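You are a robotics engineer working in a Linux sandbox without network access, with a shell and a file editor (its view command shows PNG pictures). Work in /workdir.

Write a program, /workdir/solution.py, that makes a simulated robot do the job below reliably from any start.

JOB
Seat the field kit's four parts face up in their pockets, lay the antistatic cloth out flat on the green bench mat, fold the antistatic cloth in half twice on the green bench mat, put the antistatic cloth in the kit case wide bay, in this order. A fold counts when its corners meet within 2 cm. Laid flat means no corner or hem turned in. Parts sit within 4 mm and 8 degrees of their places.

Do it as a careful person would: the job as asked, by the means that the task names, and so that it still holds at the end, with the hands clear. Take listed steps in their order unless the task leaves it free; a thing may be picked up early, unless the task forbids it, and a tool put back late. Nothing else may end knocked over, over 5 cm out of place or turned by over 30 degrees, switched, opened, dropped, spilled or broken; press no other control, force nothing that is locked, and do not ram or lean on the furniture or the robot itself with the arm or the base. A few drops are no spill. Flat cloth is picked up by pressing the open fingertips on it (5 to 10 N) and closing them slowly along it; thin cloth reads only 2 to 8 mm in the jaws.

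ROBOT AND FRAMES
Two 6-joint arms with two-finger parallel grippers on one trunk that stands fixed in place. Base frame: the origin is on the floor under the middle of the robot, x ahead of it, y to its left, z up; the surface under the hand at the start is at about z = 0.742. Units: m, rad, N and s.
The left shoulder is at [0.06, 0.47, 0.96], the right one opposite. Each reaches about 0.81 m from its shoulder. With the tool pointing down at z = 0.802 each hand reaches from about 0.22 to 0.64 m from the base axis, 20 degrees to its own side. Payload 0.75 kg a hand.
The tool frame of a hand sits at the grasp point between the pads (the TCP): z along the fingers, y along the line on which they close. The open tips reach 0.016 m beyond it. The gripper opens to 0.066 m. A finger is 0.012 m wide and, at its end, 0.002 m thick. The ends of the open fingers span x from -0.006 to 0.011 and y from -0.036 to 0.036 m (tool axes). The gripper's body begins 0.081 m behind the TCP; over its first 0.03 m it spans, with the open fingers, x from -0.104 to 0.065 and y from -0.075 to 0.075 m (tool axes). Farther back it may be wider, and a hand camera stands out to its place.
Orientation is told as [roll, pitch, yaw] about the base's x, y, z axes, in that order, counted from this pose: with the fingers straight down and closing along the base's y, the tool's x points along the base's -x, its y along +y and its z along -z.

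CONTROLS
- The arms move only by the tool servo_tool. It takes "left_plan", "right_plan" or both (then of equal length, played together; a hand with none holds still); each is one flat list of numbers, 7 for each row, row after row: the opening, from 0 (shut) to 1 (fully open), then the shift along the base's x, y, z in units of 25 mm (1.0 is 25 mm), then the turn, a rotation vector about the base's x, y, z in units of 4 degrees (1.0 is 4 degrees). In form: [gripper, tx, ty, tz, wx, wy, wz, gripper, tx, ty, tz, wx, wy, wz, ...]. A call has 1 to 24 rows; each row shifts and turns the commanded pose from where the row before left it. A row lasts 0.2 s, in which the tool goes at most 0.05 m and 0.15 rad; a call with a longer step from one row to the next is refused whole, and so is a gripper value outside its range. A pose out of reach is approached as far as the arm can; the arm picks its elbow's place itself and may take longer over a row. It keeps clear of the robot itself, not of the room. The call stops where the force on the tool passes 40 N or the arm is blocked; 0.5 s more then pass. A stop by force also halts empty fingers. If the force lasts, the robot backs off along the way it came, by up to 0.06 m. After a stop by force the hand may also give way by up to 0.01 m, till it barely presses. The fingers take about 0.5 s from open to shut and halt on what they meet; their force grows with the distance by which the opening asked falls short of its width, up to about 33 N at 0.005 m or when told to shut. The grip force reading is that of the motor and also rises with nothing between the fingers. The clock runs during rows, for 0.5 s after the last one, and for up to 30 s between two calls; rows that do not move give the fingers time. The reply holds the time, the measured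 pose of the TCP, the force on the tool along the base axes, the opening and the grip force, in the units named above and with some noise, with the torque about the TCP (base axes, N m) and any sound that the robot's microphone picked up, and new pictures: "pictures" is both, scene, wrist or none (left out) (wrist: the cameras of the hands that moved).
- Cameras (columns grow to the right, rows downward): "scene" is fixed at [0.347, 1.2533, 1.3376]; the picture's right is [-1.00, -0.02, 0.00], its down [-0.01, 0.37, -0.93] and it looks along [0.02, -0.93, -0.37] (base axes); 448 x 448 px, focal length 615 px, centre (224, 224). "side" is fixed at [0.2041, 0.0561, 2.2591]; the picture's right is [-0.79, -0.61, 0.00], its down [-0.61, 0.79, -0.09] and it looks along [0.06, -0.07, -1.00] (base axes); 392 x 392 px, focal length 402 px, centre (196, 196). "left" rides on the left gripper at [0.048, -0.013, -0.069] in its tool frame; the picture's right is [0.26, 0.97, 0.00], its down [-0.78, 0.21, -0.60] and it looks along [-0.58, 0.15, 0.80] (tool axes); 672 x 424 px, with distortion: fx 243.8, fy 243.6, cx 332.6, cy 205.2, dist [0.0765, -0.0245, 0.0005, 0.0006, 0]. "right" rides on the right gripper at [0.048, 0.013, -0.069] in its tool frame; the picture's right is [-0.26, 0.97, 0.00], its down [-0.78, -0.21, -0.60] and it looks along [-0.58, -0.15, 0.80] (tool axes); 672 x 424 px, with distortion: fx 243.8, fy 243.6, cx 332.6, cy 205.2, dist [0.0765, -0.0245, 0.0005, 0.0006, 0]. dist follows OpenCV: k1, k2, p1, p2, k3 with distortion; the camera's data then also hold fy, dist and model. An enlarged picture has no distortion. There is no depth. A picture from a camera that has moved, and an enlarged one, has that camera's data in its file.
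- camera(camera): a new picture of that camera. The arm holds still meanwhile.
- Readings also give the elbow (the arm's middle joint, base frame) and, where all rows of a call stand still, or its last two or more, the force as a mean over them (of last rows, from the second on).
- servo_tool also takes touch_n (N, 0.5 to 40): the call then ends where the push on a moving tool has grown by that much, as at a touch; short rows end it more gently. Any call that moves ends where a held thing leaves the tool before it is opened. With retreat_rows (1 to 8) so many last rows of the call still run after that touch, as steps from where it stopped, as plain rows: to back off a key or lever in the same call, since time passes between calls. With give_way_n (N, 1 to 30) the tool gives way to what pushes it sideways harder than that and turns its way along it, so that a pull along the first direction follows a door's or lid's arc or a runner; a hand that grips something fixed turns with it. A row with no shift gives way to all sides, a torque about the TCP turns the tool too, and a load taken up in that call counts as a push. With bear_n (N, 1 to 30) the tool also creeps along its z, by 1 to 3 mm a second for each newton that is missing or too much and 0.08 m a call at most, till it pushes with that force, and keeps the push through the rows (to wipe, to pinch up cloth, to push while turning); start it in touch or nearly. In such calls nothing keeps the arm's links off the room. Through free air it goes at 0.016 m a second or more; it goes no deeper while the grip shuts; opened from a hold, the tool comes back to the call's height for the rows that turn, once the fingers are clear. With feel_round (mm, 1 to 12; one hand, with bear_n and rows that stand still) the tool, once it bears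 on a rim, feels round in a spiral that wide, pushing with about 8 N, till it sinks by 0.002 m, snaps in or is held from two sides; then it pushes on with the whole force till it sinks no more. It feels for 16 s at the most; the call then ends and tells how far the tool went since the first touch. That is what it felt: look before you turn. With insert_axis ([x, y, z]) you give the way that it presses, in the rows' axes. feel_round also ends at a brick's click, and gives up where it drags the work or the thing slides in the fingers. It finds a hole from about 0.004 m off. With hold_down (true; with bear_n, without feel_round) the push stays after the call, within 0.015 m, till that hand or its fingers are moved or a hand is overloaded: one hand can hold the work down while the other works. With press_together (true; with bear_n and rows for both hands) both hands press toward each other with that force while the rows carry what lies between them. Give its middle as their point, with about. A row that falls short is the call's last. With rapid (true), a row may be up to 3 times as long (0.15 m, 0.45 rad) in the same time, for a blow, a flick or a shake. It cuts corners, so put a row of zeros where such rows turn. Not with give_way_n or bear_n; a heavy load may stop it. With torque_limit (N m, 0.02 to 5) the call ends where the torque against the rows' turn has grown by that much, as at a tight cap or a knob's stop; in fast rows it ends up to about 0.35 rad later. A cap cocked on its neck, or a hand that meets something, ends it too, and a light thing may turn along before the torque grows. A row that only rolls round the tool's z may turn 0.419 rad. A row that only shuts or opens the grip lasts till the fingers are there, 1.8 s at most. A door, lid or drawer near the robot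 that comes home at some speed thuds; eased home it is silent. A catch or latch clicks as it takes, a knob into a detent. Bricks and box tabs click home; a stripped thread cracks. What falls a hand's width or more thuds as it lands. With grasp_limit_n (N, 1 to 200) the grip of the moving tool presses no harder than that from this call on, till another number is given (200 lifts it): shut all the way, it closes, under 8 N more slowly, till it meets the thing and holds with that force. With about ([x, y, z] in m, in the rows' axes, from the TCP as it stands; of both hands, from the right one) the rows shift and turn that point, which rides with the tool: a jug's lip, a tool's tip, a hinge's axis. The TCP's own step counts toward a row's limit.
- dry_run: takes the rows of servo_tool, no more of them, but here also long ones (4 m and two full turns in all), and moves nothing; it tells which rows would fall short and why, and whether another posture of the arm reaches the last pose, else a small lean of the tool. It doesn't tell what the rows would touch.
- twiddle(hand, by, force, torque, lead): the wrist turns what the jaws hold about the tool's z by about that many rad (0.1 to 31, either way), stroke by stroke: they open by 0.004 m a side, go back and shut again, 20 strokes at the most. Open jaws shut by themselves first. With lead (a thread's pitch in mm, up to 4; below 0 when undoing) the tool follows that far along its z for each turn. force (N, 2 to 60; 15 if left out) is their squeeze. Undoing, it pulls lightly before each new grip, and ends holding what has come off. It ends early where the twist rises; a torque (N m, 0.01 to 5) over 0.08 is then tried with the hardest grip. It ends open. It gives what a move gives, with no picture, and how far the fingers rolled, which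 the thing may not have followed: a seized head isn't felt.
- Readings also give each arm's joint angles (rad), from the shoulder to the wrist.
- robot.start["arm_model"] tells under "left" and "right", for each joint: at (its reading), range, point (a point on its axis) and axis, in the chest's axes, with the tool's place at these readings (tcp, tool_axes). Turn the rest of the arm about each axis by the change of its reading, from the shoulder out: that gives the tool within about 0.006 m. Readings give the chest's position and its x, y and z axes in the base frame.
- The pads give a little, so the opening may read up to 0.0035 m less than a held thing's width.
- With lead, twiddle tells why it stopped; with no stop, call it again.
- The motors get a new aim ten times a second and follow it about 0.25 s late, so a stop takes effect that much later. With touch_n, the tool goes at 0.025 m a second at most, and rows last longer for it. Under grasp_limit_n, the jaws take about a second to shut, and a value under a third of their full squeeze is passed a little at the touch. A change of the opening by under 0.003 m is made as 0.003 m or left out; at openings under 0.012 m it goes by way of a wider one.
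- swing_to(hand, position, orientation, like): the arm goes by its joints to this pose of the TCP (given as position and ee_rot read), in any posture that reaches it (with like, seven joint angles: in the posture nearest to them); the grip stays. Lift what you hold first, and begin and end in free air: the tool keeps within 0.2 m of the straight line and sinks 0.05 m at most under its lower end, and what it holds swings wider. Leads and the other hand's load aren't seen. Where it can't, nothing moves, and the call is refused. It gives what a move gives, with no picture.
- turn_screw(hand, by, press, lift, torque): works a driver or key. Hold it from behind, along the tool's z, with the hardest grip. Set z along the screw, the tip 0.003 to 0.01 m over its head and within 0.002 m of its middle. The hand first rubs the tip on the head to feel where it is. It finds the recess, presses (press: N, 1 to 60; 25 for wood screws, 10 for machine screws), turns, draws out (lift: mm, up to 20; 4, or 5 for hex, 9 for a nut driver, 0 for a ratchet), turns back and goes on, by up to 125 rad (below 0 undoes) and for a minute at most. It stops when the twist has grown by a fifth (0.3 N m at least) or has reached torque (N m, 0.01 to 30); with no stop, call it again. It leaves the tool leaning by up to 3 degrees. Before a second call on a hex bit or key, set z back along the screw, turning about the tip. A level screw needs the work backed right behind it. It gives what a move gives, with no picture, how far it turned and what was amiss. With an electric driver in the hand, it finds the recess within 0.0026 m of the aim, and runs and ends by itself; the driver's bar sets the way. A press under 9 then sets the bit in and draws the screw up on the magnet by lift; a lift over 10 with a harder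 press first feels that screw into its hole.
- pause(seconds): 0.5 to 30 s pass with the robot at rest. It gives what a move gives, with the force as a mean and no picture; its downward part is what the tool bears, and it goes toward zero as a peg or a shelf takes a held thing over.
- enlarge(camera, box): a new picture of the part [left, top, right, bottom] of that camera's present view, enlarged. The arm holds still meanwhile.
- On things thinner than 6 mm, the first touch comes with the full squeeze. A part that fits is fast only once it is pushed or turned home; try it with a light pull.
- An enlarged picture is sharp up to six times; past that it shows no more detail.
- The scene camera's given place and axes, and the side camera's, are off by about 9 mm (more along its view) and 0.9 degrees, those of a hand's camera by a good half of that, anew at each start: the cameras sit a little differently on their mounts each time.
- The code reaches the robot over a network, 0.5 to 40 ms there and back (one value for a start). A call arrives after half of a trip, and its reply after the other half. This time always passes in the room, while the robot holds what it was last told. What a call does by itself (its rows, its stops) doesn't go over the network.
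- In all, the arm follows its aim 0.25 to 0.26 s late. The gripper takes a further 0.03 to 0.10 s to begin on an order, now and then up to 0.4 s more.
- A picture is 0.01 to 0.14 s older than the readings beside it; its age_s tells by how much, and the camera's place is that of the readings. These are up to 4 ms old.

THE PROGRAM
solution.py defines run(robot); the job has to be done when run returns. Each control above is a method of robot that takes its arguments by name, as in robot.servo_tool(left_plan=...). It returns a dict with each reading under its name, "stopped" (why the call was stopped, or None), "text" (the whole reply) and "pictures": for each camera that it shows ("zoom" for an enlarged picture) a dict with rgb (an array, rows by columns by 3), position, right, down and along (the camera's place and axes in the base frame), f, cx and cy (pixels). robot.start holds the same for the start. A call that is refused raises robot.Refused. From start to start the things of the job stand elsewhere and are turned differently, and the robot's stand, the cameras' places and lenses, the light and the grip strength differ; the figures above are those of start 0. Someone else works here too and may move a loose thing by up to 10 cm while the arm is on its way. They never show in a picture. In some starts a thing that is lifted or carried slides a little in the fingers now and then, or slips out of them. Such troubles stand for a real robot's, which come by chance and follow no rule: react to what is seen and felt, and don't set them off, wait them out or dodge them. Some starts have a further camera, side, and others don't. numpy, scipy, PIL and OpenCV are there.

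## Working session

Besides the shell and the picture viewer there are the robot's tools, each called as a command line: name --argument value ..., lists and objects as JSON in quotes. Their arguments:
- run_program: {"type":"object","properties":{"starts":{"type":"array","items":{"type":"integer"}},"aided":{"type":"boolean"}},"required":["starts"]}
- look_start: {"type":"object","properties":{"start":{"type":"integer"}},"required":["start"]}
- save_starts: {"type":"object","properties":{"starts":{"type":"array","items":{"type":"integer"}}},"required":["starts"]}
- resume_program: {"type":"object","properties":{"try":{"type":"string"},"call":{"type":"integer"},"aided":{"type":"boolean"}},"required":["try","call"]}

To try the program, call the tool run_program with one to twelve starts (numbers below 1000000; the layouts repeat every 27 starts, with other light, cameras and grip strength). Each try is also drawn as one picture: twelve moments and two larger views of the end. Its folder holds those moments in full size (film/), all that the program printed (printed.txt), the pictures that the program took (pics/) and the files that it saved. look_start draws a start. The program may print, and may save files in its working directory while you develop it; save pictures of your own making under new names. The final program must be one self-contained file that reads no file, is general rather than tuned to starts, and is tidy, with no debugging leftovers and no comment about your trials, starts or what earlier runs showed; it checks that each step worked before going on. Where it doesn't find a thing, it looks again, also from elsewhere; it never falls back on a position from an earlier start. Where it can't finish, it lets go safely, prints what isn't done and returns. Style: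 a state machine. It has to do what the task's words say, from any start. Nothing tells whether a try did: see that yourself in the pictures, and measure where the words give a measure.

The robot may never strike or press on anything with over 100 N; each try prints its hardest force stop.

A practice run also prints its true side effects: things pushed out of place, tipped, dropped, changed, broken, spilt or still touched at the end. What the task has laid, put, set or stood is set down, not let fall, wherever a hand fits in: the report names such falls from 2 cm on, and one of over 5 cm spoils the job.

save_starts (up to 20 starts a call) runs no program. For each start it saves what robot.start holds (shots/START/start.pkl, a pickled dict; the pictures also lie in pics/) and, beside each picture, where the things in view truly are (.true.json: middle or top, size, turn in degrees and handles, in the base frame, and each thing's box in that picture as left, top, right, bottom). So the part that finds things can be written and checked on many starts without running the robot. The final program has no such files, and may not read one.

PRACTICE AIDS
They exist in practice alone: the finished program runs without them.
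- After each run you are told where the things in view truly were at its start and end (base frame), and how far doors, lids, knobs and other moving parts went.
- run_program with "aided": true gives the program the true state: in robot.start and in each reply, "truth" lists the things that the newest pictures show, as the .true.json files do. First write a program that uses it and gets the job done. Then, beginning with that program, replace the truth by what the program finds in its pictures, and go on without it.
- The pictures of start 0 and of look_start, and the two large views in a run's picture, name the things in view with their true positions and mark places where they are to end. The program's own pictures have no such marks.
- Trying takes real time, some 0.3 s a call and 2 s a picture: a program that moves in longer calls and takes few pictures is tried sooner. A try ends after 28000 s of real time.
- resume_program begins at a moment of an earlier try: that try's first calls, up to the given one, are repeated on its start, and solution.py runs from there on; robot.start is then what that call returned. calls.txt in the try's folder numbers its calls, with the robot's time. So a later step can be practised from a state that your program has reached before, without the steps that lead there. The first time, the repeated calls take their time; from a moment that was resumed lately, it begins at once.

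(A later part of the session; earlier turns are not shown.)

```bash
cd /workdir && ls && wc -l src/*.py && cat src/10_geometry.py src/20_camera.py
```

```text
__pycache__
b.sh
cal.pkl
cal1.py
cal2.py
cat_im.py
col.py
dev.py
e1.py
e10m.py
e11m.py
e2.py
e3.py
e4.py
e4m.py
e5.py
e5m.py
e6.py
e6m.py
e7m.py
e8.py
e8m.py
e9.py
e9m.py
f0.py
f1m.py
f2.py
f2m.py
f3m.py
fing.py
g1m.py
geo.py
hys.py
lib0.py
mkres.py
mm.py
mont.py
pics
pm.py
res.py
runs
shots
solution.py
src
start0
t.py
tab.py
v
  124 src/10_geometry.py
  161 src/20_camera.py
  181 src/30_rig.py
  132 src/40_survey.py
  128 src/45_cloth.py
  178 src/50_pinch.py
  138 src/60_flatten.py
   30 src/dev_draw.py
   23 src/dev_log.py
 1095 total
import itertools
import re

import cv2
import numpy as np
from scipy.ndimage import gaussian_filter1d, map_coordinates
from scipy.optimize import least_squares
from scipy.spatial.transform import Rotation

UP = np.array([0.0, 0.0, 1.0])
TOOL_DOWN = np.diag([-1.0, 1.0, -1.0])
TIP_LENGTH = 0.016
FULL_OPENING = 0.066


class Trouble(Exception):
    """A step went wrong; the state machine decides how to go on."""


# ---------------------------------------------------------------- geometry

def unit(v):
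    return np.asarray(v, float) / (np.linalg.norm(v) + 1e-12)


def wrap(angle, period=2 * np.pi):
    return (angle + period / 2) % period - period / 2


def heading(v):
    return float(np.arctan2(v[1], v[0]))


def cross(a, b):
    return a[..., 0] * b[..., 1] - a[..., 1] * b[..., 0]


def distance(a, b):
    return float(np.linalg.norm(np.asarray(a)[:2] - np.asarray(b)[:2]))


def left_of(v):
    return np.array([-v[1], v[0]])


def direction(angle):
    return np.array([np.cos(angle), np.sin(angle)])


def at(xy, z):
    return np.array([xy[0], xy[1], z], float)


def turn(vector):
    return cv2.Rodrigues(np.asarray(vector, float).reshape(3, 1))[0]


def turn_vector(matrix):
    return Rotation.from_matrix(matrix).as_rotvec()


def about(axis, angle):
    return turn(np.eye(3)[axis] * angle)


def tool_axes(yaw, tilt=0.0):
    """Fingers down, facing along yaw, leaning forward by tilt."""
    return about(2, yaw) @ about(1, -tilt) @ TOOL_DOWN


class Frame:
    """Place and turn of a thing that lies on the bench."""

    def __init__(self, x, y, yaw):
        self.centre, self.yaw = np.array([x, y], float), float(yaw)
        self.axes = about(2, self.yaw)[:2, :2]

    def to_base(self, points):
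        points = np.array(points, float)
        points[..., :2] = points[..., :2] @ self.axes.T + self.centre
        return points

    def to_local(self, points):
        points = np.array(points, float)
        points[..., :2] = (points[..., :2] - self.centre) @ self.axes
        return points

    def numbers(self):
        return np.r_[self.centre, self.yaw]


class Kinematics:
    """One arm, elbow up. Joints: azimuth, elevation, elbow bend, forearm roll, wrist bend, tool roll."""

    FLANGE = np.array([[0.0, 0.0, 1.0], [0.0, 1.0, 0.0], [-1.0, 0.0, 0.0]])
    LOWEST = np.array([-2.9, 0.18, 0.5, -1.9, 0.2, -2.97])
    HIGHEST = np.array([2.9, 2.6, 2.75, 1.9, 2.1, 2.97])

    def __init__(self, model, chest):
        shoulder, elbow, wrist = np.array(model["point"])[[1, 3, 5]]
        self.shoulder = shoulder + chest
        self.upper = np.linalg.norm(elbow - shoulder)
        self.fore = np.linalg.norm(wrist - elbow)
        self.hand = np.linalg.norm(model["tcp"] - wrist)

    def forward(self, q):
        upper = about(2, q[0]) @ about(1, -q[1])
        fore = upper @ about(1, q[2])
        axes = fore @ about(0, q[3]) @ about(1, q[4]) @ about(0, q[5]) @ self.FLANGE
        return self.shoulder + self.upper * upper[:, 0] + self.fore * fore[:, 0] + self.hand * axes[:, 2], axes

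    def inverse(self, position, axes):
        reach = position - self.hand * axes[:, 2] - self.shoulder
        cosine = (reach @ reach - self.upper ** 2 - self.fore ** 2) / (2 * self.upper * self.fore)
        bend = np.arccos(np.clip(cosine, -1, 1))
        elevation = (np.arctan2(reach[2], np.hypot(*reach[:2]))
                     + np.arctan2(self.fore * np.sin(bend), self.upper + self.fore * np.cos(bend)))
        azimuth = heading(reach)
        m = (about(2, azimuth) @ about(1, bend - elevation)).T @ axes @ self.FLANGE.T
        return np.array([azimuth, elevation, bend, np.arctan2(m[1, 0], -m[2, 0]),
                         np.arccos(np.clip(m[0, 0], -1, 1)), np.arctan2(m[0, 1], m[0, 2])])

    def allows(self, q):
        return bool(np.all(q > self.LOWEST) and np.all(q < self.HIGHEST))


# ---------------------------------------------------------------- pictures

MAT_TINT = np.array([-0.38, -0.14])


class View:
    """A picture with its lens and the place it was taken from."""

    def __init__(self, picture, position, axes):
        self.rgb = np.asarray(picture["rgb"], np.float32)
        self.position, self.axes = position, axes
        self.focal = np.array([picture["f"], picture.get("fy", picture["f"])])
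        self.centre = np.array([picture["cx"], picture["cy"]]) - 0.5
        self.hidden = None
        self.lens = np.array(picture.get("dist", np.zeros(5)), float)

    def _distortion(self, x, y):
        k1, k2, p1, p2, k3 = self.lens
        r2 = np.minimum(x * x + y * y, 3.0)
        return (1 + r2 * (k1 + r2 * (k2 + r2 * k3)),
                2 * p1 * x * y + p2 * (r2 + 2 * x * x), 2 * p2 * x * y + p1 * (r2 + 2 * y * y))

    def pixels(self, points):
        local = (np.asarray(points, float) - self.position) @ self.axes
        depth = np.maximum(local[..., 2], 1e-3)
        x, y = local[..., 0] / depth, local[..., 1] / depth
        scale, dx, dy = self._distortion(x, y)
        return np.stack([x * scale + dx, y * scale + dy], -1) * self.focal + self.centre

    def rays(self, pixels):
        """Lines of sight in the camera's own axes."""
        seen = (np.asarray(pixels, float) - self.centre) / self.focal
        x, y = seen[..., 0], seen[..., 1]
        for _ in range(10):
            scale, dx, dy = self._distortion(x, y)
            x, y = (seen[..., 0] - dx) / scale, (seen[..., 1] - dy) / scale
        return np.stack([x, y, np.ones_like(x)], -1)

    def on_level(self, pixels, z):
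        return meet_level(self.position, self.rays(pixels) @ self.axes.T, z)

    def inside(self, pixels, margin=0):
        rows, columns = self.rgb.shape[:2]
        return np.all((pixels >= margin) & (pixels <= np.array([columns, rows]) - 1 - margin), -1)


def meet_level(origin, rays, z):
    return origin + rays * ((z - origin[2]) / np.minimum(rays[..., 2], -0.05))[..., None]


def sample(image, pixels):
    return map_coordinates(image, [pixels[..., 1], pixels[..., 0]], order=1, mode="nearest")


def smooth(image, sigma):
    return cv2.GaussianBlur(np.asarray(image, np.float32), (0, 0), sigma)


def disc(radius):
    return cv2.getStructuringElement(cv2.MORPH_ELLIPSE, (2 * radius + 1, 2 * radius + 1))


def grow(mask, radius):
    return cv2.dilate(mask.astype(np.uint8), disc(radius)) > 0


def shrink(mask, radius):
    return cv2.erode(mask.astype(np.uint8), disc(radius)) > 0


def blobs(mask, least_area):
    """The connected patches of a mask, largest first."""
    _, labels, stats, _ = cv2.connectedComponentsWithStats(mask.astype(np.uint8))
    order = 1 + np.argsort(-stats[1:, cv2.CC_STAT_AREA])
    return [labels == i for i in order if stats[i, cv2.CC_STAT_AREA] >= least_area]


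def outline(mask):
    contours, _ = cv2.findContours(mask.astype(np.uint8), cv2.RETR_EXTERNAL, cv2.CHAIN_APPROX_NONE)
    return max(contours, key=len)[:, 0].astype(float)


def outward(mask, points):
    down, right = np.gradient(smooth(mask, 2.0))
    normals = -np.stack([sample(right, points), sample(down, points)], -1)
    return normals / (np.linalg.norm(normals, axis=-1, keepdims=True) + 1e-9)


def sharpen(signal, points, normals, span=4.0):
    """Moves edge points along their normals to where the signal is half way through its step."""
    steps = np.arange(-span, span + 0.1, 0.5)
    values = sample(signal, points[:, None] + normals[:, None] * steps[:, None])
    share = np.clip((values - values[:, -1:]) / (values[:, :1] - values[:, -1:] + 1e-6), 0, 1)
    return points + normals * (steps[0] + (share.sum(1) - 0.5) * 0.5)[:, None]


def tints(rgb):
    """Log red and blue over green, and brightness."""
    rgb = smooth(rgb, 0.7) + 3
    return np.log(rgb[..., 0] / rgb[..., 1]), np.log(rgb[..., 2] / rgb[..., 1]), rgb.max(-1)


def mat_mask(rgb):
    red, blue, bright = tints(rgb)
    return (red < -0.17) & (red > -0.75) & (blue > red + 0.03) & (blue < 0.12) & (bright > 55)


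def white_balance(pictures):
    """Channel gains that give the mat its usual tint."""
    colours = np.vstack([rgb[shrink(mat_mask(rgb), 4)] for rgb in pictures]) + 3
    if len(colours) < 2000:
        return np.ones(3, np.float32)
    red, blue = np.exp(MAT_TINT - np.median(np.log(colours[:, [0, 2]] / colours[:, [1]]), 0))
    return np.array([red, 1, blue], np.float32)


def mat_border(view):
    """Pixels where the mat meets the wood, and a second pixel a little outside each."""
    patches = blobs(grow(shrink(mat_mask(view.rgb), 1), 1), 1500)
    if not patches:
        return np.zeros((0, 2)), np.zeros((0, 2))
    points = np.vstack([outline(patch)[::5] for patch in patches])
    normals = outward(np.any(patches, 0), points)
    red, blue, bright = tints(view.rgb)
    beyond = points + 6 * normals
    wood = ((abs(sample(red, beyond) - 0.13) < 0.13) & (abs(sample(blue, beyond) + 0.28) < 0.2)
            & (sample(bright, beyond) > 75) & view.inside(points, 8))
    points, normals = points[wood], normals[wood]
    points = sharpen(smooth(view.rgb[..., 1] - view.rgb[..., 0], 0.7), points + normals, normals, 5.0)
    return points, np.stack([-normals[:, 1], normals[:, 0]], -1)


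def distance_to_path(points, path):
    start, step = path[:-1], np.diff(path, axis=0)
    share = np.clip(((points[:, None] - start) * step).sum(-1) / ((step * step).sum(-1) + 1e-12), 0, 1)
    return np.linalg.norm(points[:, None] - start - share[..., None] * step, axis=-1).min(1)


class Chart:
    """A grid on a level plane: rows run along the base's x, columns along its y."""

    def __init__(self, low, high, z, step):
        self.low, self.z, self.step = np.array(low, float), z, step
        x, y = np.meshgrid(np.arange(low[0], high[0], step), np.arange(low[1], high[1], step), indexing="ij")
        self.points = np.stack([x, y, np.full_like(x, z)], -1)

    def draw(self, view):
        """The view as seen from straight above, and where it shows the plane at all."""
        pixels = view.pixels(self.points).astype(np.float32)
        shown = view.inside(pixels, 1) & ((self.points - view.position) @ view.axes[:, 2] > 0.02)
        if view.hidden is not None:
            shown &= cv2.remap(view.hidden.astype(np.uint8), pixels, None, cv2.INTER_NEAREST) == 0
        return cv2.remap(view.rgb, pixels, None, cv2.INTER_LINEAR), shown

    def places(self, cells):
        return self.low + np.asarray(cells, float)[..., ::-1] * self.step

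    def cells(self, places):
        return ((np.asarray(places, float)[..., :2] - self.low) / self.step)[..., ::-1]
```

```bash
cd /workdir && cat src/30_rig.py src/40_survey.py
```

```text
# ---------------------------------------------------------------- arms

HAND_BALLS = np.array([[0, 0, -0.02, 0.015], [0, 0, -0.06, 0.035], [0, 0, -0.11, 0.045], [0, 0.05, -0.11, 0.032],
                       [0, -0.05, -0.11, 0.032], [-0.075, 0, -0.12, 0.038], [0.046, 0, -0.095, 0.025],
                       [0, 0, -0.165, 0.045], [0, 0, -0.215, 0.045]])


class Arm:
    """One arm. Poses are those of the point between the fingertips, corrected by the calibration."""

    TIP = np.array([0.0025, 0.0, TIP_LENGTH])
    SLACK = np.array([0.002, 0.008, 0.005, 0.003, 0.004, 0.002])

    def __init__(self, name, start):
        self.name = name
        self.side = 1 if name == "left" else -1
        self.kin = Kinematics(start["arm_model"][name], np.array(start["chest position"]))
        self.offsets = np.zeros(6)
        self.trail = np.zeros(6)
        self.opening = FULL_OPENING
        self.yaw = 0.0
        self.gains = np.ones(3, np.float32)
        self.fingers = None
        self.read(start)
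        position, axes = self.kin.forward(self.joints)
        eye, eye_axes = self.told_eye(start["pictures"][name])
        self.told_mount = (eye - position) @ axes, axes.T @ eye_axes
        self.mount = self.told_mount

    @staticmethod
    def told_eye(picture):
        axes = np.array([picture["right"], picture["down"], picture["along"]]).T
        return np.array(picture["position"]), Rotation.from_matrix(axes).as_matrix()

    def read(self, reply):
        axes = Rotation.from_euler("xyz", reply[self.name + "_ee_rot"]).as_matrix() @ TOOL_DOWN
        self.joints = self.kin.inverse(np.array(reply[self.name + "_position"]), axes)
        self.gap = reply[self.name + "_finger_gap"]

    def pose(self):
        position, axes = self.kin.forward(self.joints + self.offsets)
        return position + axes @ self.TIP, axes

    def joints_for(self, tip, axes):
        return self.kin.inverse(tip - axes @ self.TIP, axes) - self.offsets

    def reaches(self, tip, axes):
        return self.kin.allows(self.joints_for(tip, axes))

    def bearing(self, point):
        return heading(np.asarray(point)[:2] - self.kin.shoulder[:2])

    def leaning(self, tip, yaw, least=0.0, most=0.8):
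        """The most upright pose facing along yaw that reaches the point, or None."""
        for tilt in np.arange(least, most + 0.01, 0.05):
            if self.reaches(tip, tool_axes(yaw, tilt)):
                return tip, tool_axes(yaw, tilt)
        return None

    def joints_at(self, picture):
        eye, eye_axes = self.told_eye(picture)
        axes = eye_axes @ self.told_mount[1].T
        return self.kin.inverse(eye - axes @ self.told_mount[0], axes)

    def eye(self, joints):
        position, axes = self.kin.forward(joints + self.offsets)
        return position + axes @ self.mount[0], axes @ self.mount[1]

    def view(self, picture):
        view = View(picture, *self.eye(self.joints_at(picture)))
        view.rgb = view.rgb * self.gains
        if self.opening == FULL_OPENING:
            view.hidden = self.fingers
        return view

    def rows(self, poses, opening):
        """Servo rows through the poses; each joint is led by the slack that it trails with."""
        joints = self.joints
        position, axes = self.kin.forward(joints + self.SLACK * self.trail)
        rows = []
        for pose in poses:
            wanted = joints if pose is None else self.joints_for(*pose)
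            self.trail = np.clip(self.trail + (wanted - joints) / 0.003, -1, 1)
            joints = wanted
            next_position, next_axes = self.kin.forward(joints + self.SLACK * self.trail)
            shift, spin = next_position - position, turn_vector(next_axes @ axes.T)
            shift *= min(1, 0.049 / (np.linalg.norm(shift) + 1e-9))
            spin *= min(1, 0.148 / (np.linalg.norm(spin) + 1e-9))
            position, axes = position + shift, turn(spin) @ axes
            rows += [opening / FULL_OPENING, *(shift / 0.025), *(spin / np.radians(4))]
        return [float(value) for value in rows]


def hand_gap(one, other):
    """The room between two grippers in these poses."""
    first, second = (tip + HAND_BALLS[:, :3] @ axes.T for tip, axes in (one, other))
    return (np.linalg.norm(first[:, None] - second, axis=-1) - HAND_BALLS[:, 3] - HAND_BALLS[:, 3:]).min()


class Rig:
    """Both arms and the calls that move them."""

    ROW_TIME = 0.2
    MOST_ROWS = 24

    def __init__(self, robot):
        self.robot = robot
        self.left, self.right = Arm("left", robot.start), Arm("right", robot.start)
        self.arms = self.left, self.right

    def play(self, poses, **options):
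        """Plays equally long lists of poses (None: stand still). Returns why it stopped, or None."""
        done, setbacks = 0, 0
        while done < len(next(iter(poses.values()))):
            plans = {arm.name + "_plan": arm.rows(path[done:done + self.MOST_ROWS], arm.opening)
                     for arm, path in poses.items()}
            reply = self.robot.servo_tool(**plans, **options)
            for arm in self.arms:
                arm.read(reply)
            if not reply["stopped"]:
                done += self.MOST_ROWS
                continue
            row = re.search(r"in row (\d+)", reply["stopped"])
            setbacks += 1
            if not row or setbacks > 2 or "left the tool" not in reply["stopped"]:
                return reply["stopped"]
            done += int(row.group(1)) - 1
        return None

    def shift(self, steps, **options):
        """Plays plain rows, each an opening and a shift of the commanded pose."""
        reply = self.robot.servo_tool(**options, **{
            arm.name + "_plan": [float(value) for opening, shift in rows
                                 for value in (opening / FULL_OPENING, *(shift / 0.025), 0, 0, 0)]
            for arm, rows in steps.items()})
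        for arm in self.arms:
            arm.read(reply)
        for arm, rows in steps.items():
            arm.opening = rows[-1][0]
        return reply["stopped"]

    def move(self, paths, speed=0.18, **options):
        """Moves the given arms together through their waypoints, in straight lines."""
        poses = {arm: [] for arm in paths}
        last = {arm: arm.pose() for arm in paths}
        for goals in zip(*paths.values()):
            steps = {arm: (goal[0] - last[arm][0], turn_vector(goal[1] @ last[arm][1].T))
                     for arm, goal in zip(paths, goals)}
            count = max(int(np.ceil(max(np.linalg.norm(shift) / (speed * self.ROW_TIME), np.linalg.norm(spin) / 0.12, 1)))
                        for shift, spin in steps.values())
            for (arm, (shift, spin)), goal in zip(steps.items(), goals):
                tip, axes = last[arm]
                poses[arm] += [(tip + shift * s, turn(spin * s) @ axes) for s in np.arange(1, count + 1) / count]
                last[arm] = goal
        return self.play(poses, **options)

    def settle(self, goals, within=0.0015, tries=5):
        """Corrects what friction leaves between the tools and their goals."""
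        for _ in range(tries):
            astray = {arm: [goal] for arm, goal in goals.items() if self.miss(arm, goal) > within}
            if not astray or self.move(astray):
                break

    @staticmethod
    def miss(arm, goal):
        tip, axes = arm.pose()
        return max(np.linalg.norm(goal[0] - tip), 0.08 * np.linalg.norm(turn_vector(goal[1] @ axes.T)))

    def grip(self, openings, rows=1, **options):
        for arm, opening in openings.items():
            arm.opening = float(np.clip(opening, 0, FULL_OPENING))
        return self.play({arm: [None] * rows for arm in openings}, **options)

    def picture(self, arm):
        self.grip({arm: arm.opening})
        return self.robot.camera(camera=arm.name)["pictures"][arm.name]

    def look(self, arm):
        return arm.view(self.picture(arm))


# ---------------------------------------------------------------- calibration

BENCH_HEIGHT = 0.742
MAT_HALF = np.array([0.228, 0.218])
MAT_THICKNESS = 0.002
FINGER_EDGE = np.array([[-0.0067, 0.0, -0.004], [-0.0025, 0.0, 0.016], [0.0074, 0.0, 0.016],
                        [0.0074, 0.0016, 0.016], [0.0109, 0.0125, -0.004]])
SIDES = np.array([[1.0, 0.0], [0.0, 1.0], [-1.0, 0.0], [0.0, -1.0]])
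SURVEY_POSTURES = [(0.38, 0.1, 1.29, 0.0, -0.15), (0.50, 0.2, 1.21, -0.5, 0.0), (0.42, -0.25, 1.13, 0.5, 0.0),
                   (0.52, -0.3, 1.2, 0.2, -0.1), (0.55, -0.05, 1.12, -0.4, 0.4), (0.45, 0.15, 1.1, -0.9, 0.1)]


class Mat(Frame):
    """The bench mat: its place, the height of its top and its edges as seen from the robot."""

    def __init__(self, x, y, yaw, level):
        super().__init__(x, y, yaw)
        self.level = level
        (self.near, self.right), (self.far, self.left) = self.centre - MAT_HALF, self.centre + MAT_HALF


def find_camera_mount(arm, pictures):
    """Where the hand's camera sits, from the open fingers, which stay dark in all its pictures."""
    bright = np.median([picture["rgb"].max(-1) for picture in pictures], 0).astype(np.float32)
    view = View(pictures[0], *arm.told_mount)
    fingers = blobs(bright < (np.percentile(bright, 10) + np.median(bright[:120])) / 2, 3000)[:2]
    if len(fingers) < 2:
        raise Trouble("the fingers don't show in the %s camera" % arm.name)
    arm.fingers = grow(fingers[0] | fingers[1], 4)
    fingers.sort(key=lambda mask: np.nonzero(mask)[1].mean())
    tips, edges, models = [], [], []
    for mask, side in zip(fingers, (-1, 1)):
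        edge = outline(mask)
        tips.append(edge[np.argmax(edge @ (view.pixels([0, 0, 0.06]) - np.argwhere(mask).mean(0)[::-1]))])
        edge = edge[np.linalg.norm(edge - tips[-1], axis=1) < 50]
        edges.append(sharpen(bright, edge, outward(mask, edge), 3.0))
        models.append((FINGER_EDGE + [0, arm.gap / 2, 0]) * [1, side, 1])

    def tip_errors(shift):
        return (view.pixels(np.array([model[2] for model in models]) - shift) - tips).ravel()

    def edge_errors(shift):
        return np.concatenate([distance_to_path(edge, view.pixels(model - shift)) for edge, model in zip(edges, models)])

    rough = least_squares(tip_errors, np.zeros(3), x_scale=0.001)
    fine = least_squares(edge_errors, rough.x, x_scale=0.001, loss="soft_l1")
    if np.median(fine.fun) > 1.5:
        raise Trouble("the fingers' outline in the %s camera isn't clear" % arm.name)
    return arm.told_mount[0] + fine.x


def calibrate(pictures, height):
    """Fits both arms' joint offsets and the mat's place to the mat's border in all pictures."""
    arms = list(pictures)
    seats, sightings = {}, []
    for arm in arms:
        arm.gains = white_balance([picture["rgb"].astype(np.float32) for picture in pictures[arm]])
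        seats[arm] = find_camera_mount(arm, pictures[arm])
        for picture in pictures[arm]:
            view = arm.view(picture)
            points, along = mat_border(view)
            ground = view.on_level(points, height)
            tangent = (view.on_level(points + along, height) - ground)[:, :2]
            sightings.append((arm, arm.joints_at(picture), view.rays(points), ground[:, :2],
                              np.arctan2(tangent[:, 1], tangent[:, 0])))
    ground, angles = np.vstack([s[3] for s in sightings]), np.concatenate([s[4] for s in sightings])
    if len(ground) < 200:
        raise Trouble("too little of the mat's border is seen")
    yaw = np.angle(np.exp(4j * angles).sum()) / 4
    centre = np.percentile(ground, [5, 95], axis=0).mean(0)
    sides = [np.round((s[4] - yaw) / (np.pi / 2) + 1).astype(int) % 4 for s in sightings]
    first = np.r_[centre, yaw, height, MAT_HALF, np.zeros(18)]
    spread = np.r_[1.0, 1.0, 1.0, 0.004, 0.001, 0.001, np.tile([0.02, 0.015, 0.02, 0.05, 0.04, 0.06] + [0.008] * 3, 2)]

    def apply(numbers):
        for arm, own in zip(arms, numbers[6:].reshape(2, 9)):
            arm.offsets, twist = own[:6].copy(), turn(own[6:])
            arm.mount = arm.TIP + twist @ (seats[arm] - arm.TIP), twist @ arm.told_mount[1]

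    def errors(numbers):
        apply(numbers)
        mat, found = Frame(*numbers[:3]), []
        for (arm, joints, rays, _, _), side in zip(sightings, sides):
            eye, axes = arm.eye(joints)
            points = meet_level(eye, rays @ axes.T, numbers[3])
            beyond = (mat.to_local(points)[:, :2] * SIDES[side]).sum(1) - numbers[4:6][side % 2]
            found.append(beyond * 240 / np.linalg.norm(points - eye, axis=1))
        return np.concatenate(found)

    numbers = first
    for scale in (20.0, 4.0, 1.0):
        def weighed(x):
            found = errors(x)
            return np.r_[np.sign(found) * scale * np.sqrt(np.log1p((found / scale) ** 2)), 3 * (x - first) / spread]
        numbers = least_squares(weighed, numbers, x_scale=np.minimum(spread, 0.02), max_nfev=15).x
    found = abs(errors(numbers))
    if np.mean(found < 2.0) < 0.7:
        raise Trouble("the pictures of the mat don't agree")
    return Mat(*numbers[:4])


def parked(arm):
    return np.array([0.27, 0.5 * arm.side, 1.05]), tool_axes(0.0)


def hanging_from(wrist, axes, arm):
    """The pose whose wrist is at the given point."""
    return wrist + axes[:, 2] * (arm.kin.hand + TIP_LENGTH), axes


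def survey(rig, nudge=0.0):
    """Views the mat from several postures of each arm and calibrates on it."""
    border = []
    for arm in rig.arms:
        view = rig.look(arm)
        border.append(view.on_level(mat_border(view)[0], BENCH_HEIGHT)[:, :2])
    border = np.vstack(border)
    centre = np.percentile(border, [5, 95], axis=0).mean(0) if len(border) > 20 else np.array([0.5, 0.0])
    pictures = {}
    for arm, other in (rig.arms[::-1], rig.arms):
        pictures[arm], paths = [], {other: [parked(other)]}
        arm.opening = FULL_OPENING
        for radius, swing, height, twist, tilt in SURVEY_POSTURES:
            bearing = arm.bearing(centre) - arm.side * (swing + nudge)
            wrist = at(arm.kin.shoulder[:2] + radius * direction(bearing), height)
            yaw = (heading(centre - wrist[:2]) + bearing) / 2 - arm.side * twist
            rig.move({**paths, arm: [hanging_from(wrist, tool_axes(yaw, tilt), arm)]})
            pictures[arm].append(rig.picture(arm))
            paths = {}
    return calibrate(pictures, BENCH_HEIGHT)
```

```bash
cd /workdir && cat src/45_cloth.py src/50_pinch.py
```

```text
# ---------------------------------------------------------------- seeing the cloth

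CLOTH_SIDE = 0.345


def cloth_mask(rgb):
    red, blue, bright = tints(rgb)
    return (red > 0.2) & (blue > -0.07) & (blue > 0.3 * red - 0.25) & (bright > 35)


def bench_mask(rgb):
    red, blue, bright = tints(rgb)
    return mat_mask(rgb) | ((abs(red - 0.13) < 0.15) & (blue < -0.1) & (bright > 60))


def chart_cloth(views, mat):
    """Where the views show cloth and where bare bench; the steepest view of a place counts most."""
    chart = Chart((mat.near - 0.1, mat.right - 0.38), (mat.far + 0.08, mat.left + 0.3), mat.level + 0.002, 0.0015)
    cloth = bench = total = 0
    shown_rgb = 0  # dev
    for view in views:
        rgb, shown = chart.draw(view)
        sight = chart.points - view.position
        weight = shrink(shown & (rgb.max(-1) > 38), 3) * (sight[..., 2] / np.linalg.norm(sight, axis=-1)) ** 12
        cloth, bench, total = cloth + weight * cloth_mask(rgb), bench + weight * bench_mask(rgb), total + weight
        shown_rgb = shown_rgb + weight[..., None] * rgb  # dev
    charted(chart, shown_rgb / (total[..., None] + 1e-20), mat)  # dev
    return chart, grow(shrink(grow(cloth > total / 2, 2), 3), 1), bench > total / 2


class Tip:
    """A corner of an outline."""

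    def __init__(self, index, point, inward, angle):
        self.index, self.point, self.inward, self.angle = index, point, inward, angle
        self.square = 1.3 < angle < 1.92


class Outline:
    """The cloth's outline on the bench, anticlockwise in even steps."""

    STEP = 0.003

    def __init__(self, points):
        points = gaussian_filter1d(points, 1.2, axis=0, mode="wrap")
        self.area = cross(points, np.roll(points, -1, 0)).sum() / 2
        points, self.area = points[::int(np.sign(self.area))], abs(self.area)
        points = np.vstack([points, points[:1]])
        way = np.r_[0, np.cumsum(np.linalg.norm(np.diff(points, axis=0), axis=1))]
        self.points = np.stack([np.interp(np.arange(0, way[-1], self.STEP), way, axis) for axis in points.T], 1)
        self.centre = self.points.mean(0)
        self.cover = self.area / CLOTH_SIDE ** 2
        self.length = np.linalg.norm(self.points[:, None] - self.points, axis=-1).max()
        back, ahead = (np.roll(self.points, shift, 0) - self.points for shift in (13, -13))
        angles = np.arctan2(cross(ahead, back), (back * ahead).sum(1)) % (2 * np.pi)
        self.tips = []
        for i in np.argsort(angles):
            if self.tips and angles[i] > 2.5:
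                break
            if all(distance(self.points[i], tip.point) > 0.03 for tip in self.tips):
                self.tips.append(Tip(i, self.points[i], unit(unit(back[i]) + unit(ahead[i])), angles[i]))

    def point(self, index):
        return self.points[index % len(self.points)]

    def edge(self, index):
        """The outline's point at this index and the way into the cloth from there."""
        return self.point(index + np.arange(-1, 2)).mean(0), left_of(unit(self.point(index + 6) - self.point(index - 6)))

    def edge_near(self, point):
        return self.edge(np.argmin(np.linalg.norm(self.points - point, axis=1)))

    def bow(self, first, last):
        piece = self.point(np.arange(min(first, last), max(first, last) + 1))
        return abs(cross(piece - piece[0], unit(piece[-1] - piece[0]))).max()

    def straight_from(self, tip, sense):
        """The index where the straight edge that leaves this corner ends, and the corner there, if any."""
        steps = 8
        while steps < 135 and self.bow(tip.index, tip.index + sense * steps) < 0.005 + 0.04 * steps * self.STEP:
            steps += 1
        ahead = {(sense * (other.index - tip.index)) % len(self.points): other for other in self.tips}
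        ends = [count for count in ahead if max(steps - 14, 0) < count <= steps + 2]
        if ends:
            return tip.index + sense * max(ends), ahead[max(ends)]
        return tip.index + sense * max(steps - 8, 6), None

    def corners(self):
        """The corners of the four-sided figure that fits: near left, near right, far right, far left."""
        box = cv2.boxPoints(cv2.minAreaRect(self.points.astype(np.float32))).astype(float)
        box = box[np.argsort([heading(corner - box.mean(0)) for corner in box])]
        lines = []
        for start, end in zip(box, np.roll(box, -1, 0)):
            along = (self.points - start) @ (end - start) / distance(start, end) ** 2
            side = self.points[(along > 0.1) & (along < 0.9) & (cross(unit(end - start), self.points - start) < 0.05)]
            side = side if len(side) > 5 else np.array([start, end])
            lines.append((side.mean(0), np.linalg.svd(side - side.mean(0))[2][0]))
        found = np.array([p + u * cross(q - p, v) / cross(u, v) for (p, u), (q, v) in zip(np.roll(lines, 1, 0), lines)])
        return np.roll(found, -np.argmax(found @ [-1, 1]), 0)


def overhead(arm, target, tilt, height=1.35):
    """A pose from which the hand's camera looks down on the target."""
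    bearing = arm.bearing(target)
    radius = np.clip(distance(target, arm.kin.shoulder) - 0.10, 0.2, 0.405 if arm.side < 0 else 0.355)
    return hanging_from(at(arm.kin.shoulder[:2] + radius * direction(bearing), height), tool_axes(bearing, tilt), arm)


def see_cloth(rig, mat, guess):
    """The cloth's outline; looks again from elsewhere while it isn't seen whole from above."""
    left, right = rig.arms
    left.opening = right.opening = FULL_OPENING
    rig.move({left: [overhead(left, mat.centre + [-0.05, 0.05], 0.15)], right: [overhead(right, guess, -0.15)]}, 0.22)
    views = [rig.look(left)]
    for elsewhere in (mat.centre + [0, -0.35], mat.centre, mat.centre + [0.1, 0.15], None):
        for tilt in (-0.15, 0.25):
            rig.move({right: [overhead(right, guess, tilt)]}, 0.22)
            views.append(rig.look(right))
        chart, cloth, _ = chart_cloth(views, mat)
        patches = blobs(cloth, 3000)
        shape = Outline(chart.places(outline(patches[0]))) if patches else None
        if shape and (elsewhere is None or distance(shape.centre, guess) < 0.15):
            seen(rig, shape)  # dev
            return shape
        guess = shape.centre if shape else elsewhere
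    raise Trouble("the cloth isn't to be seen")


# ---------------------------------------------------------------- taking up cloth

GRIPPER_BODY = np.array([[x, y * side, -0.097] for x, y in ((-0.104, 0.04), (0.0, 0.075), (0.065, 0.05)) for side in (1, -1)])
LEAST_HAND_GAP = 0.012
EMPTY_JAWS = 0.0012


def leaned(axes, towards, angle):
    """The tool with its body leaning towards a level direction."""
    return turn(np.cross(UP, at(unit(towards), 0)) * angle) @ axes


def body_height(tip, axes):
    return tip[2] + (GRIPPER_BODY @ axes.T)[:, 2].min()


def within_reach(arm, tip, yaw, floor, leans=()):
    """The pose nearest to the wanted one that the arm reaches with the gripper's body above the floor."""
    bearing = arm.bearing(tip)
    outwards = direction(bearing)
    changes = sorted(itertools.product(np.arange(-0.6, 1.5, 0.05), (0, 0.3, 0.6, 1.0)), key=lambda c: abs(c[0]) + c[1])
    for shortfall in np.arange(0, 0.4, 0.01):
        for tilt, untwist in changes:
            axes = tool_axes(bearing + np.clip(yaw - bearing, untwist - 2.9, 2.9 - untwist))
            for towards, angle in (*leans, (-outwards, tilt)):
                axes = leaned(axes, towards, angle)
            point = tip - at(outwards, 0) * shortfall
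            rise = max(0, floor + 0.008 - body_height(point, axes))
            if rise < 0.012 + shortfall and arm.reaches(point + rise * UP, axes):
                return point + rise * UP, axes
    raise Trouble("the %s hand can't get there" % arm.name)


class Pinch:
    """Cloth is taken at an edge: the inner finger lands a bite inside it and the outer one a margin outside.

    With a margin the outer finger sweeps the edge up, with all its layers, while the inner one stays put.
    Without one both fingers stand on the cloth and gather its top layer.
    """

    def __init__(self, edge, inward, bite, margin=0.006, lean=0.0, creep=0.0):
        self.edge, self.inward, self.bite, self.margin = edge, unit(inward), bite, margin
        self.lean, self.creep = lean, creep
        self.scoops = margin > 0
        self.opening = self.yaw = self.closing = self.pose = self.held = None

    def plan(self, arm, level, lean=0.0):
        """Finds a pose with both fingertips on the level and room to press. Tells whether there is one."""
        bearing = arm.bearing(self.edge)
        off_line = wrap(bearing - heading(self.inward) - np.pi / 2, np.pi)
        choices = itertools.product(np.arange(0, min(0.7, abs(off_line)) + 0.01, 0.1),
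                                    np.arange(max(self.lean, lean), 0.76, 0.05))
        for twist, tilt in sorted(choices, key=lambda choice: 2 * choice[0] + choice[1]):
            self.yaw = bearing - off_line + twist * np.sign(off_line)
            self.closing = direction(heading(self.inward) + twist * np.sign(off_line))
            margin = self.margin + 0.005 * np.tan(twist) * self.scoops
            self.opening = self.bite + margin
            tip, axes = at(self.edge + self.closing * (self.bite - margin) / 2, level), tool_axes(self.yaw, tilt)
            if (all(arm.reaches(tip + axes[:, 2] * depth, axes) for depth in (0.02, -0.05))
                    and arm.joints_for(tip, axes)[2] > 0.62 and body_height(tip, axes) > level + 0.006):
                self.pose = tip + 0.006 * UP, leaned(axes, -self.closing, 0.002 * self.scoops / self.opening)
                return True
        return False

    def slide(self):
        return at(self.closing, 0) * (self.opening / 2 + self.creep) * self.scoops


def plan_pinches(rig, pinches, level):
    """Plans the pinches so that the two grippers stay apart. Tells whether that works."""
    for lean in np.arange(0, 0.65, 0.1):
        if not all(pinch.plan(arm, level, lean) for arm, pinch in pinches.items()):
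            return False
        poses = [[(pinches[arm].pose[0] + shift, pinches[arm].pose[1]) for shift in (0.03 * UP, pinches[arm].slide())]
                 if arm in pinches else [arm.pose()] for arm in rig.arms]
        if min(hand_gap(*pair) for pair in itertools.product(*poses)) > LEAST_HAND_GAP:
            return True
    return False


def close_on_cloth(rig, pinches, force):
    """Presses the open fingers down and shuts them step by step while each tool slides as its pinch asks."""
    rig.grip({arm: arm.opening for arm in pinches}, 6, bear_n=force)
    start = {arm: arm.pose()[0] for arm in pinches}
    led = {arm: np.zeros(3) for arm in pinches}
    count = int(np.ceil(max(pinch.opening for pinch in pinches.values()) / 0.007))
    for step in range(0 if any(pinch.scoops for pinch in pinches.values()) else 1, count + 1):
        rows = {}
        for arm, pinch in pinches.items():
            behind = pinch.slide() * max(step - 1, 0) / count - (arm.pose()[0] - start[arm]) * [1, 1, 0]
            shift = (pinch.slide() / count if step else 0.008 * unit(pinch.slide())) + 0.8 * behind + 1e-4 * UP
            led[arm] += shift
            opening = pinch.opening * (1 - step / count)
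            rows[arm] = [((arm.opening + opening) / 2, shift / 2), (opening, shift / 2)]
        if rig.shift(rows, bear_n=force):
            led = {arm: arm.pose()[0] - start[arm] for arm in pinches}
    for arm, pinch in pinches.items():
        pinch.held = arm.pose()[0][:2]
        log('slid', arm.name, (start[arm] - pinch.pose[0])[:2] @ pinch.closing, (pinch.held - start[arm][:2]) @ pinch.closing, pinch.opening / 2)
    rig.shift({arm: [(0, (arm.pose()[0] - start[arm] - led[arm]) * [0.8, 0.8, 0] + 0.006 * UP)] + [(0, 3e-5 * UP)] * 2
               for arm in pinches})


def take_up(rig, level, choices, force=9):
    """Tries each arm's pinches in turn till all hold cloth. Returns the pinches that hold, or None."""
    waiting, held = {arm: list(pinches) for arm, pinches in choices.items()}, {}
    heights = 0.09, 0.025
    while waiting and all(waiting.values()):
        pinches = {arm: rest.pop(0) for arm, rest in waiting.items()}
        if not plan_pinches(rig, pinches, level):
            log('no pose')
            break

        def above(height):
            return {arm: (pinch.pose[0] + height * UP, pinch.pose[1]) for arm, pinch in pinches.items()}
        for arm, pinch in pinches.items():
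            arm.opening, arm.yaw = pinch.opening, pinch.yaw
            draw([(pinch.pose[0][:2], arm.yaw, pinch.opening)])
        if rig.move({arm: [above(height)[arm] for height in heights] for arm in pinches}, 0.2):
            break
        heights = 0.025,
        rig.settle(above(0.018), 0.002, 2)
        rig.move({arm: [pose] for arm, pose in above(0).items()}, 0.06)
        rig.settle(above(0), 0.0015, 4)
        close_on_cloth(rig, pinches, force)
        rig.move({arm: [(at(pinch.held, level + 0.035), pinch.pose[1])] for arm, pinch in pinches.items()}, 0.06)
        for arm, pinch in pinches.items():
            log('P', arm.name, 'scoop' if pinch.scoops else 'ridge', pinch.bite, 'tilt %.2f' % np.arccos(-pinch.pose[1][2, 2]), arm.gap, 'OK' if arm.gap > EMPTY_JAWS else 'fail')
            if arm.gap > EMPTY_JAWS:
                held[arm] = pinch
                del waiting[arm]
    if waiting:
        let_go(rig, list(choices))
        return None
    return held


def let_go(rig, arms, away=(0.0, 0.0), opening=0.028):
    """Opens the fingers while drawing the outer one away from the cloth's edge, and lifts the hands."""
    for arm in arms:
        arm.opening = opening
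    rig.move({arm: [(arm.pose()[0] + at(away, 0) * 0.012, arm.pose()[1])] for arm in arms}, 0.03)
    rig.grip({arm: opening for arm in arms})
    rig.move({arm: [(arm.pose()[0] + at(away, 0) * 0.02 + 0.07 * UP, arm.pose()[1])] for arm in arms}, 0.12)


class Pair:
    """Both hands with cloth between them, moved as one. Its angle is that of the line from right to left."""

    def __init__(self, rig, level, held):
        self.rig, self.level = rig, level
        left, right = (held[arm].held for arm in rig.arms)
        self.centre, self.span = (left + right) / 2, distance(left, right)
        self.angle = np.pi / 2 + wrap(heading(left - right) - np.pi / 2)
        self.twists = {arm: arm.yaw - self.angle for arm in rig.arms}

    def poses(self, centre, height, angle, pitch=(0.0, 0.0), splay=(0.0, 0.0)):
        """Pitch leans the tools' bodies to the left of the line; splay leans them apart, more so where needed."""
        along = direction(angle)
        for more in np.arange(0, 1.0, 0.1):
            poses = {arm: within_reach(arm, at(centre + along * arm.side * self.span / 2, self.level + height),
                                       angle + self.twists[arm], self.level,
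                                       [(along * arm.side, own_splay + more), (left_of(along), own_pitch)])
                     for arm, own_pitch, own_splay in zip(self.rig.arms, pitch, splay)}
            if hand_gap(*poses.values()) > LEAST_HAND_GAP:
                return poses
        raise Trouble("the hands have no room side by side")

    def carry(self, stations, speed):
        poses = [self.poses(*station) for station in stations]
        stop = self.rig.move({arm: [pose[arm] for pose in poses] for arm in self.rig.arms}, speed)
        if stop:
            raise Trouble("carrying the cloth: " + stop)

    def holds(self):
        return all(arm.gap > EMPTY_JAWS for arm in self.rig.arms)
```

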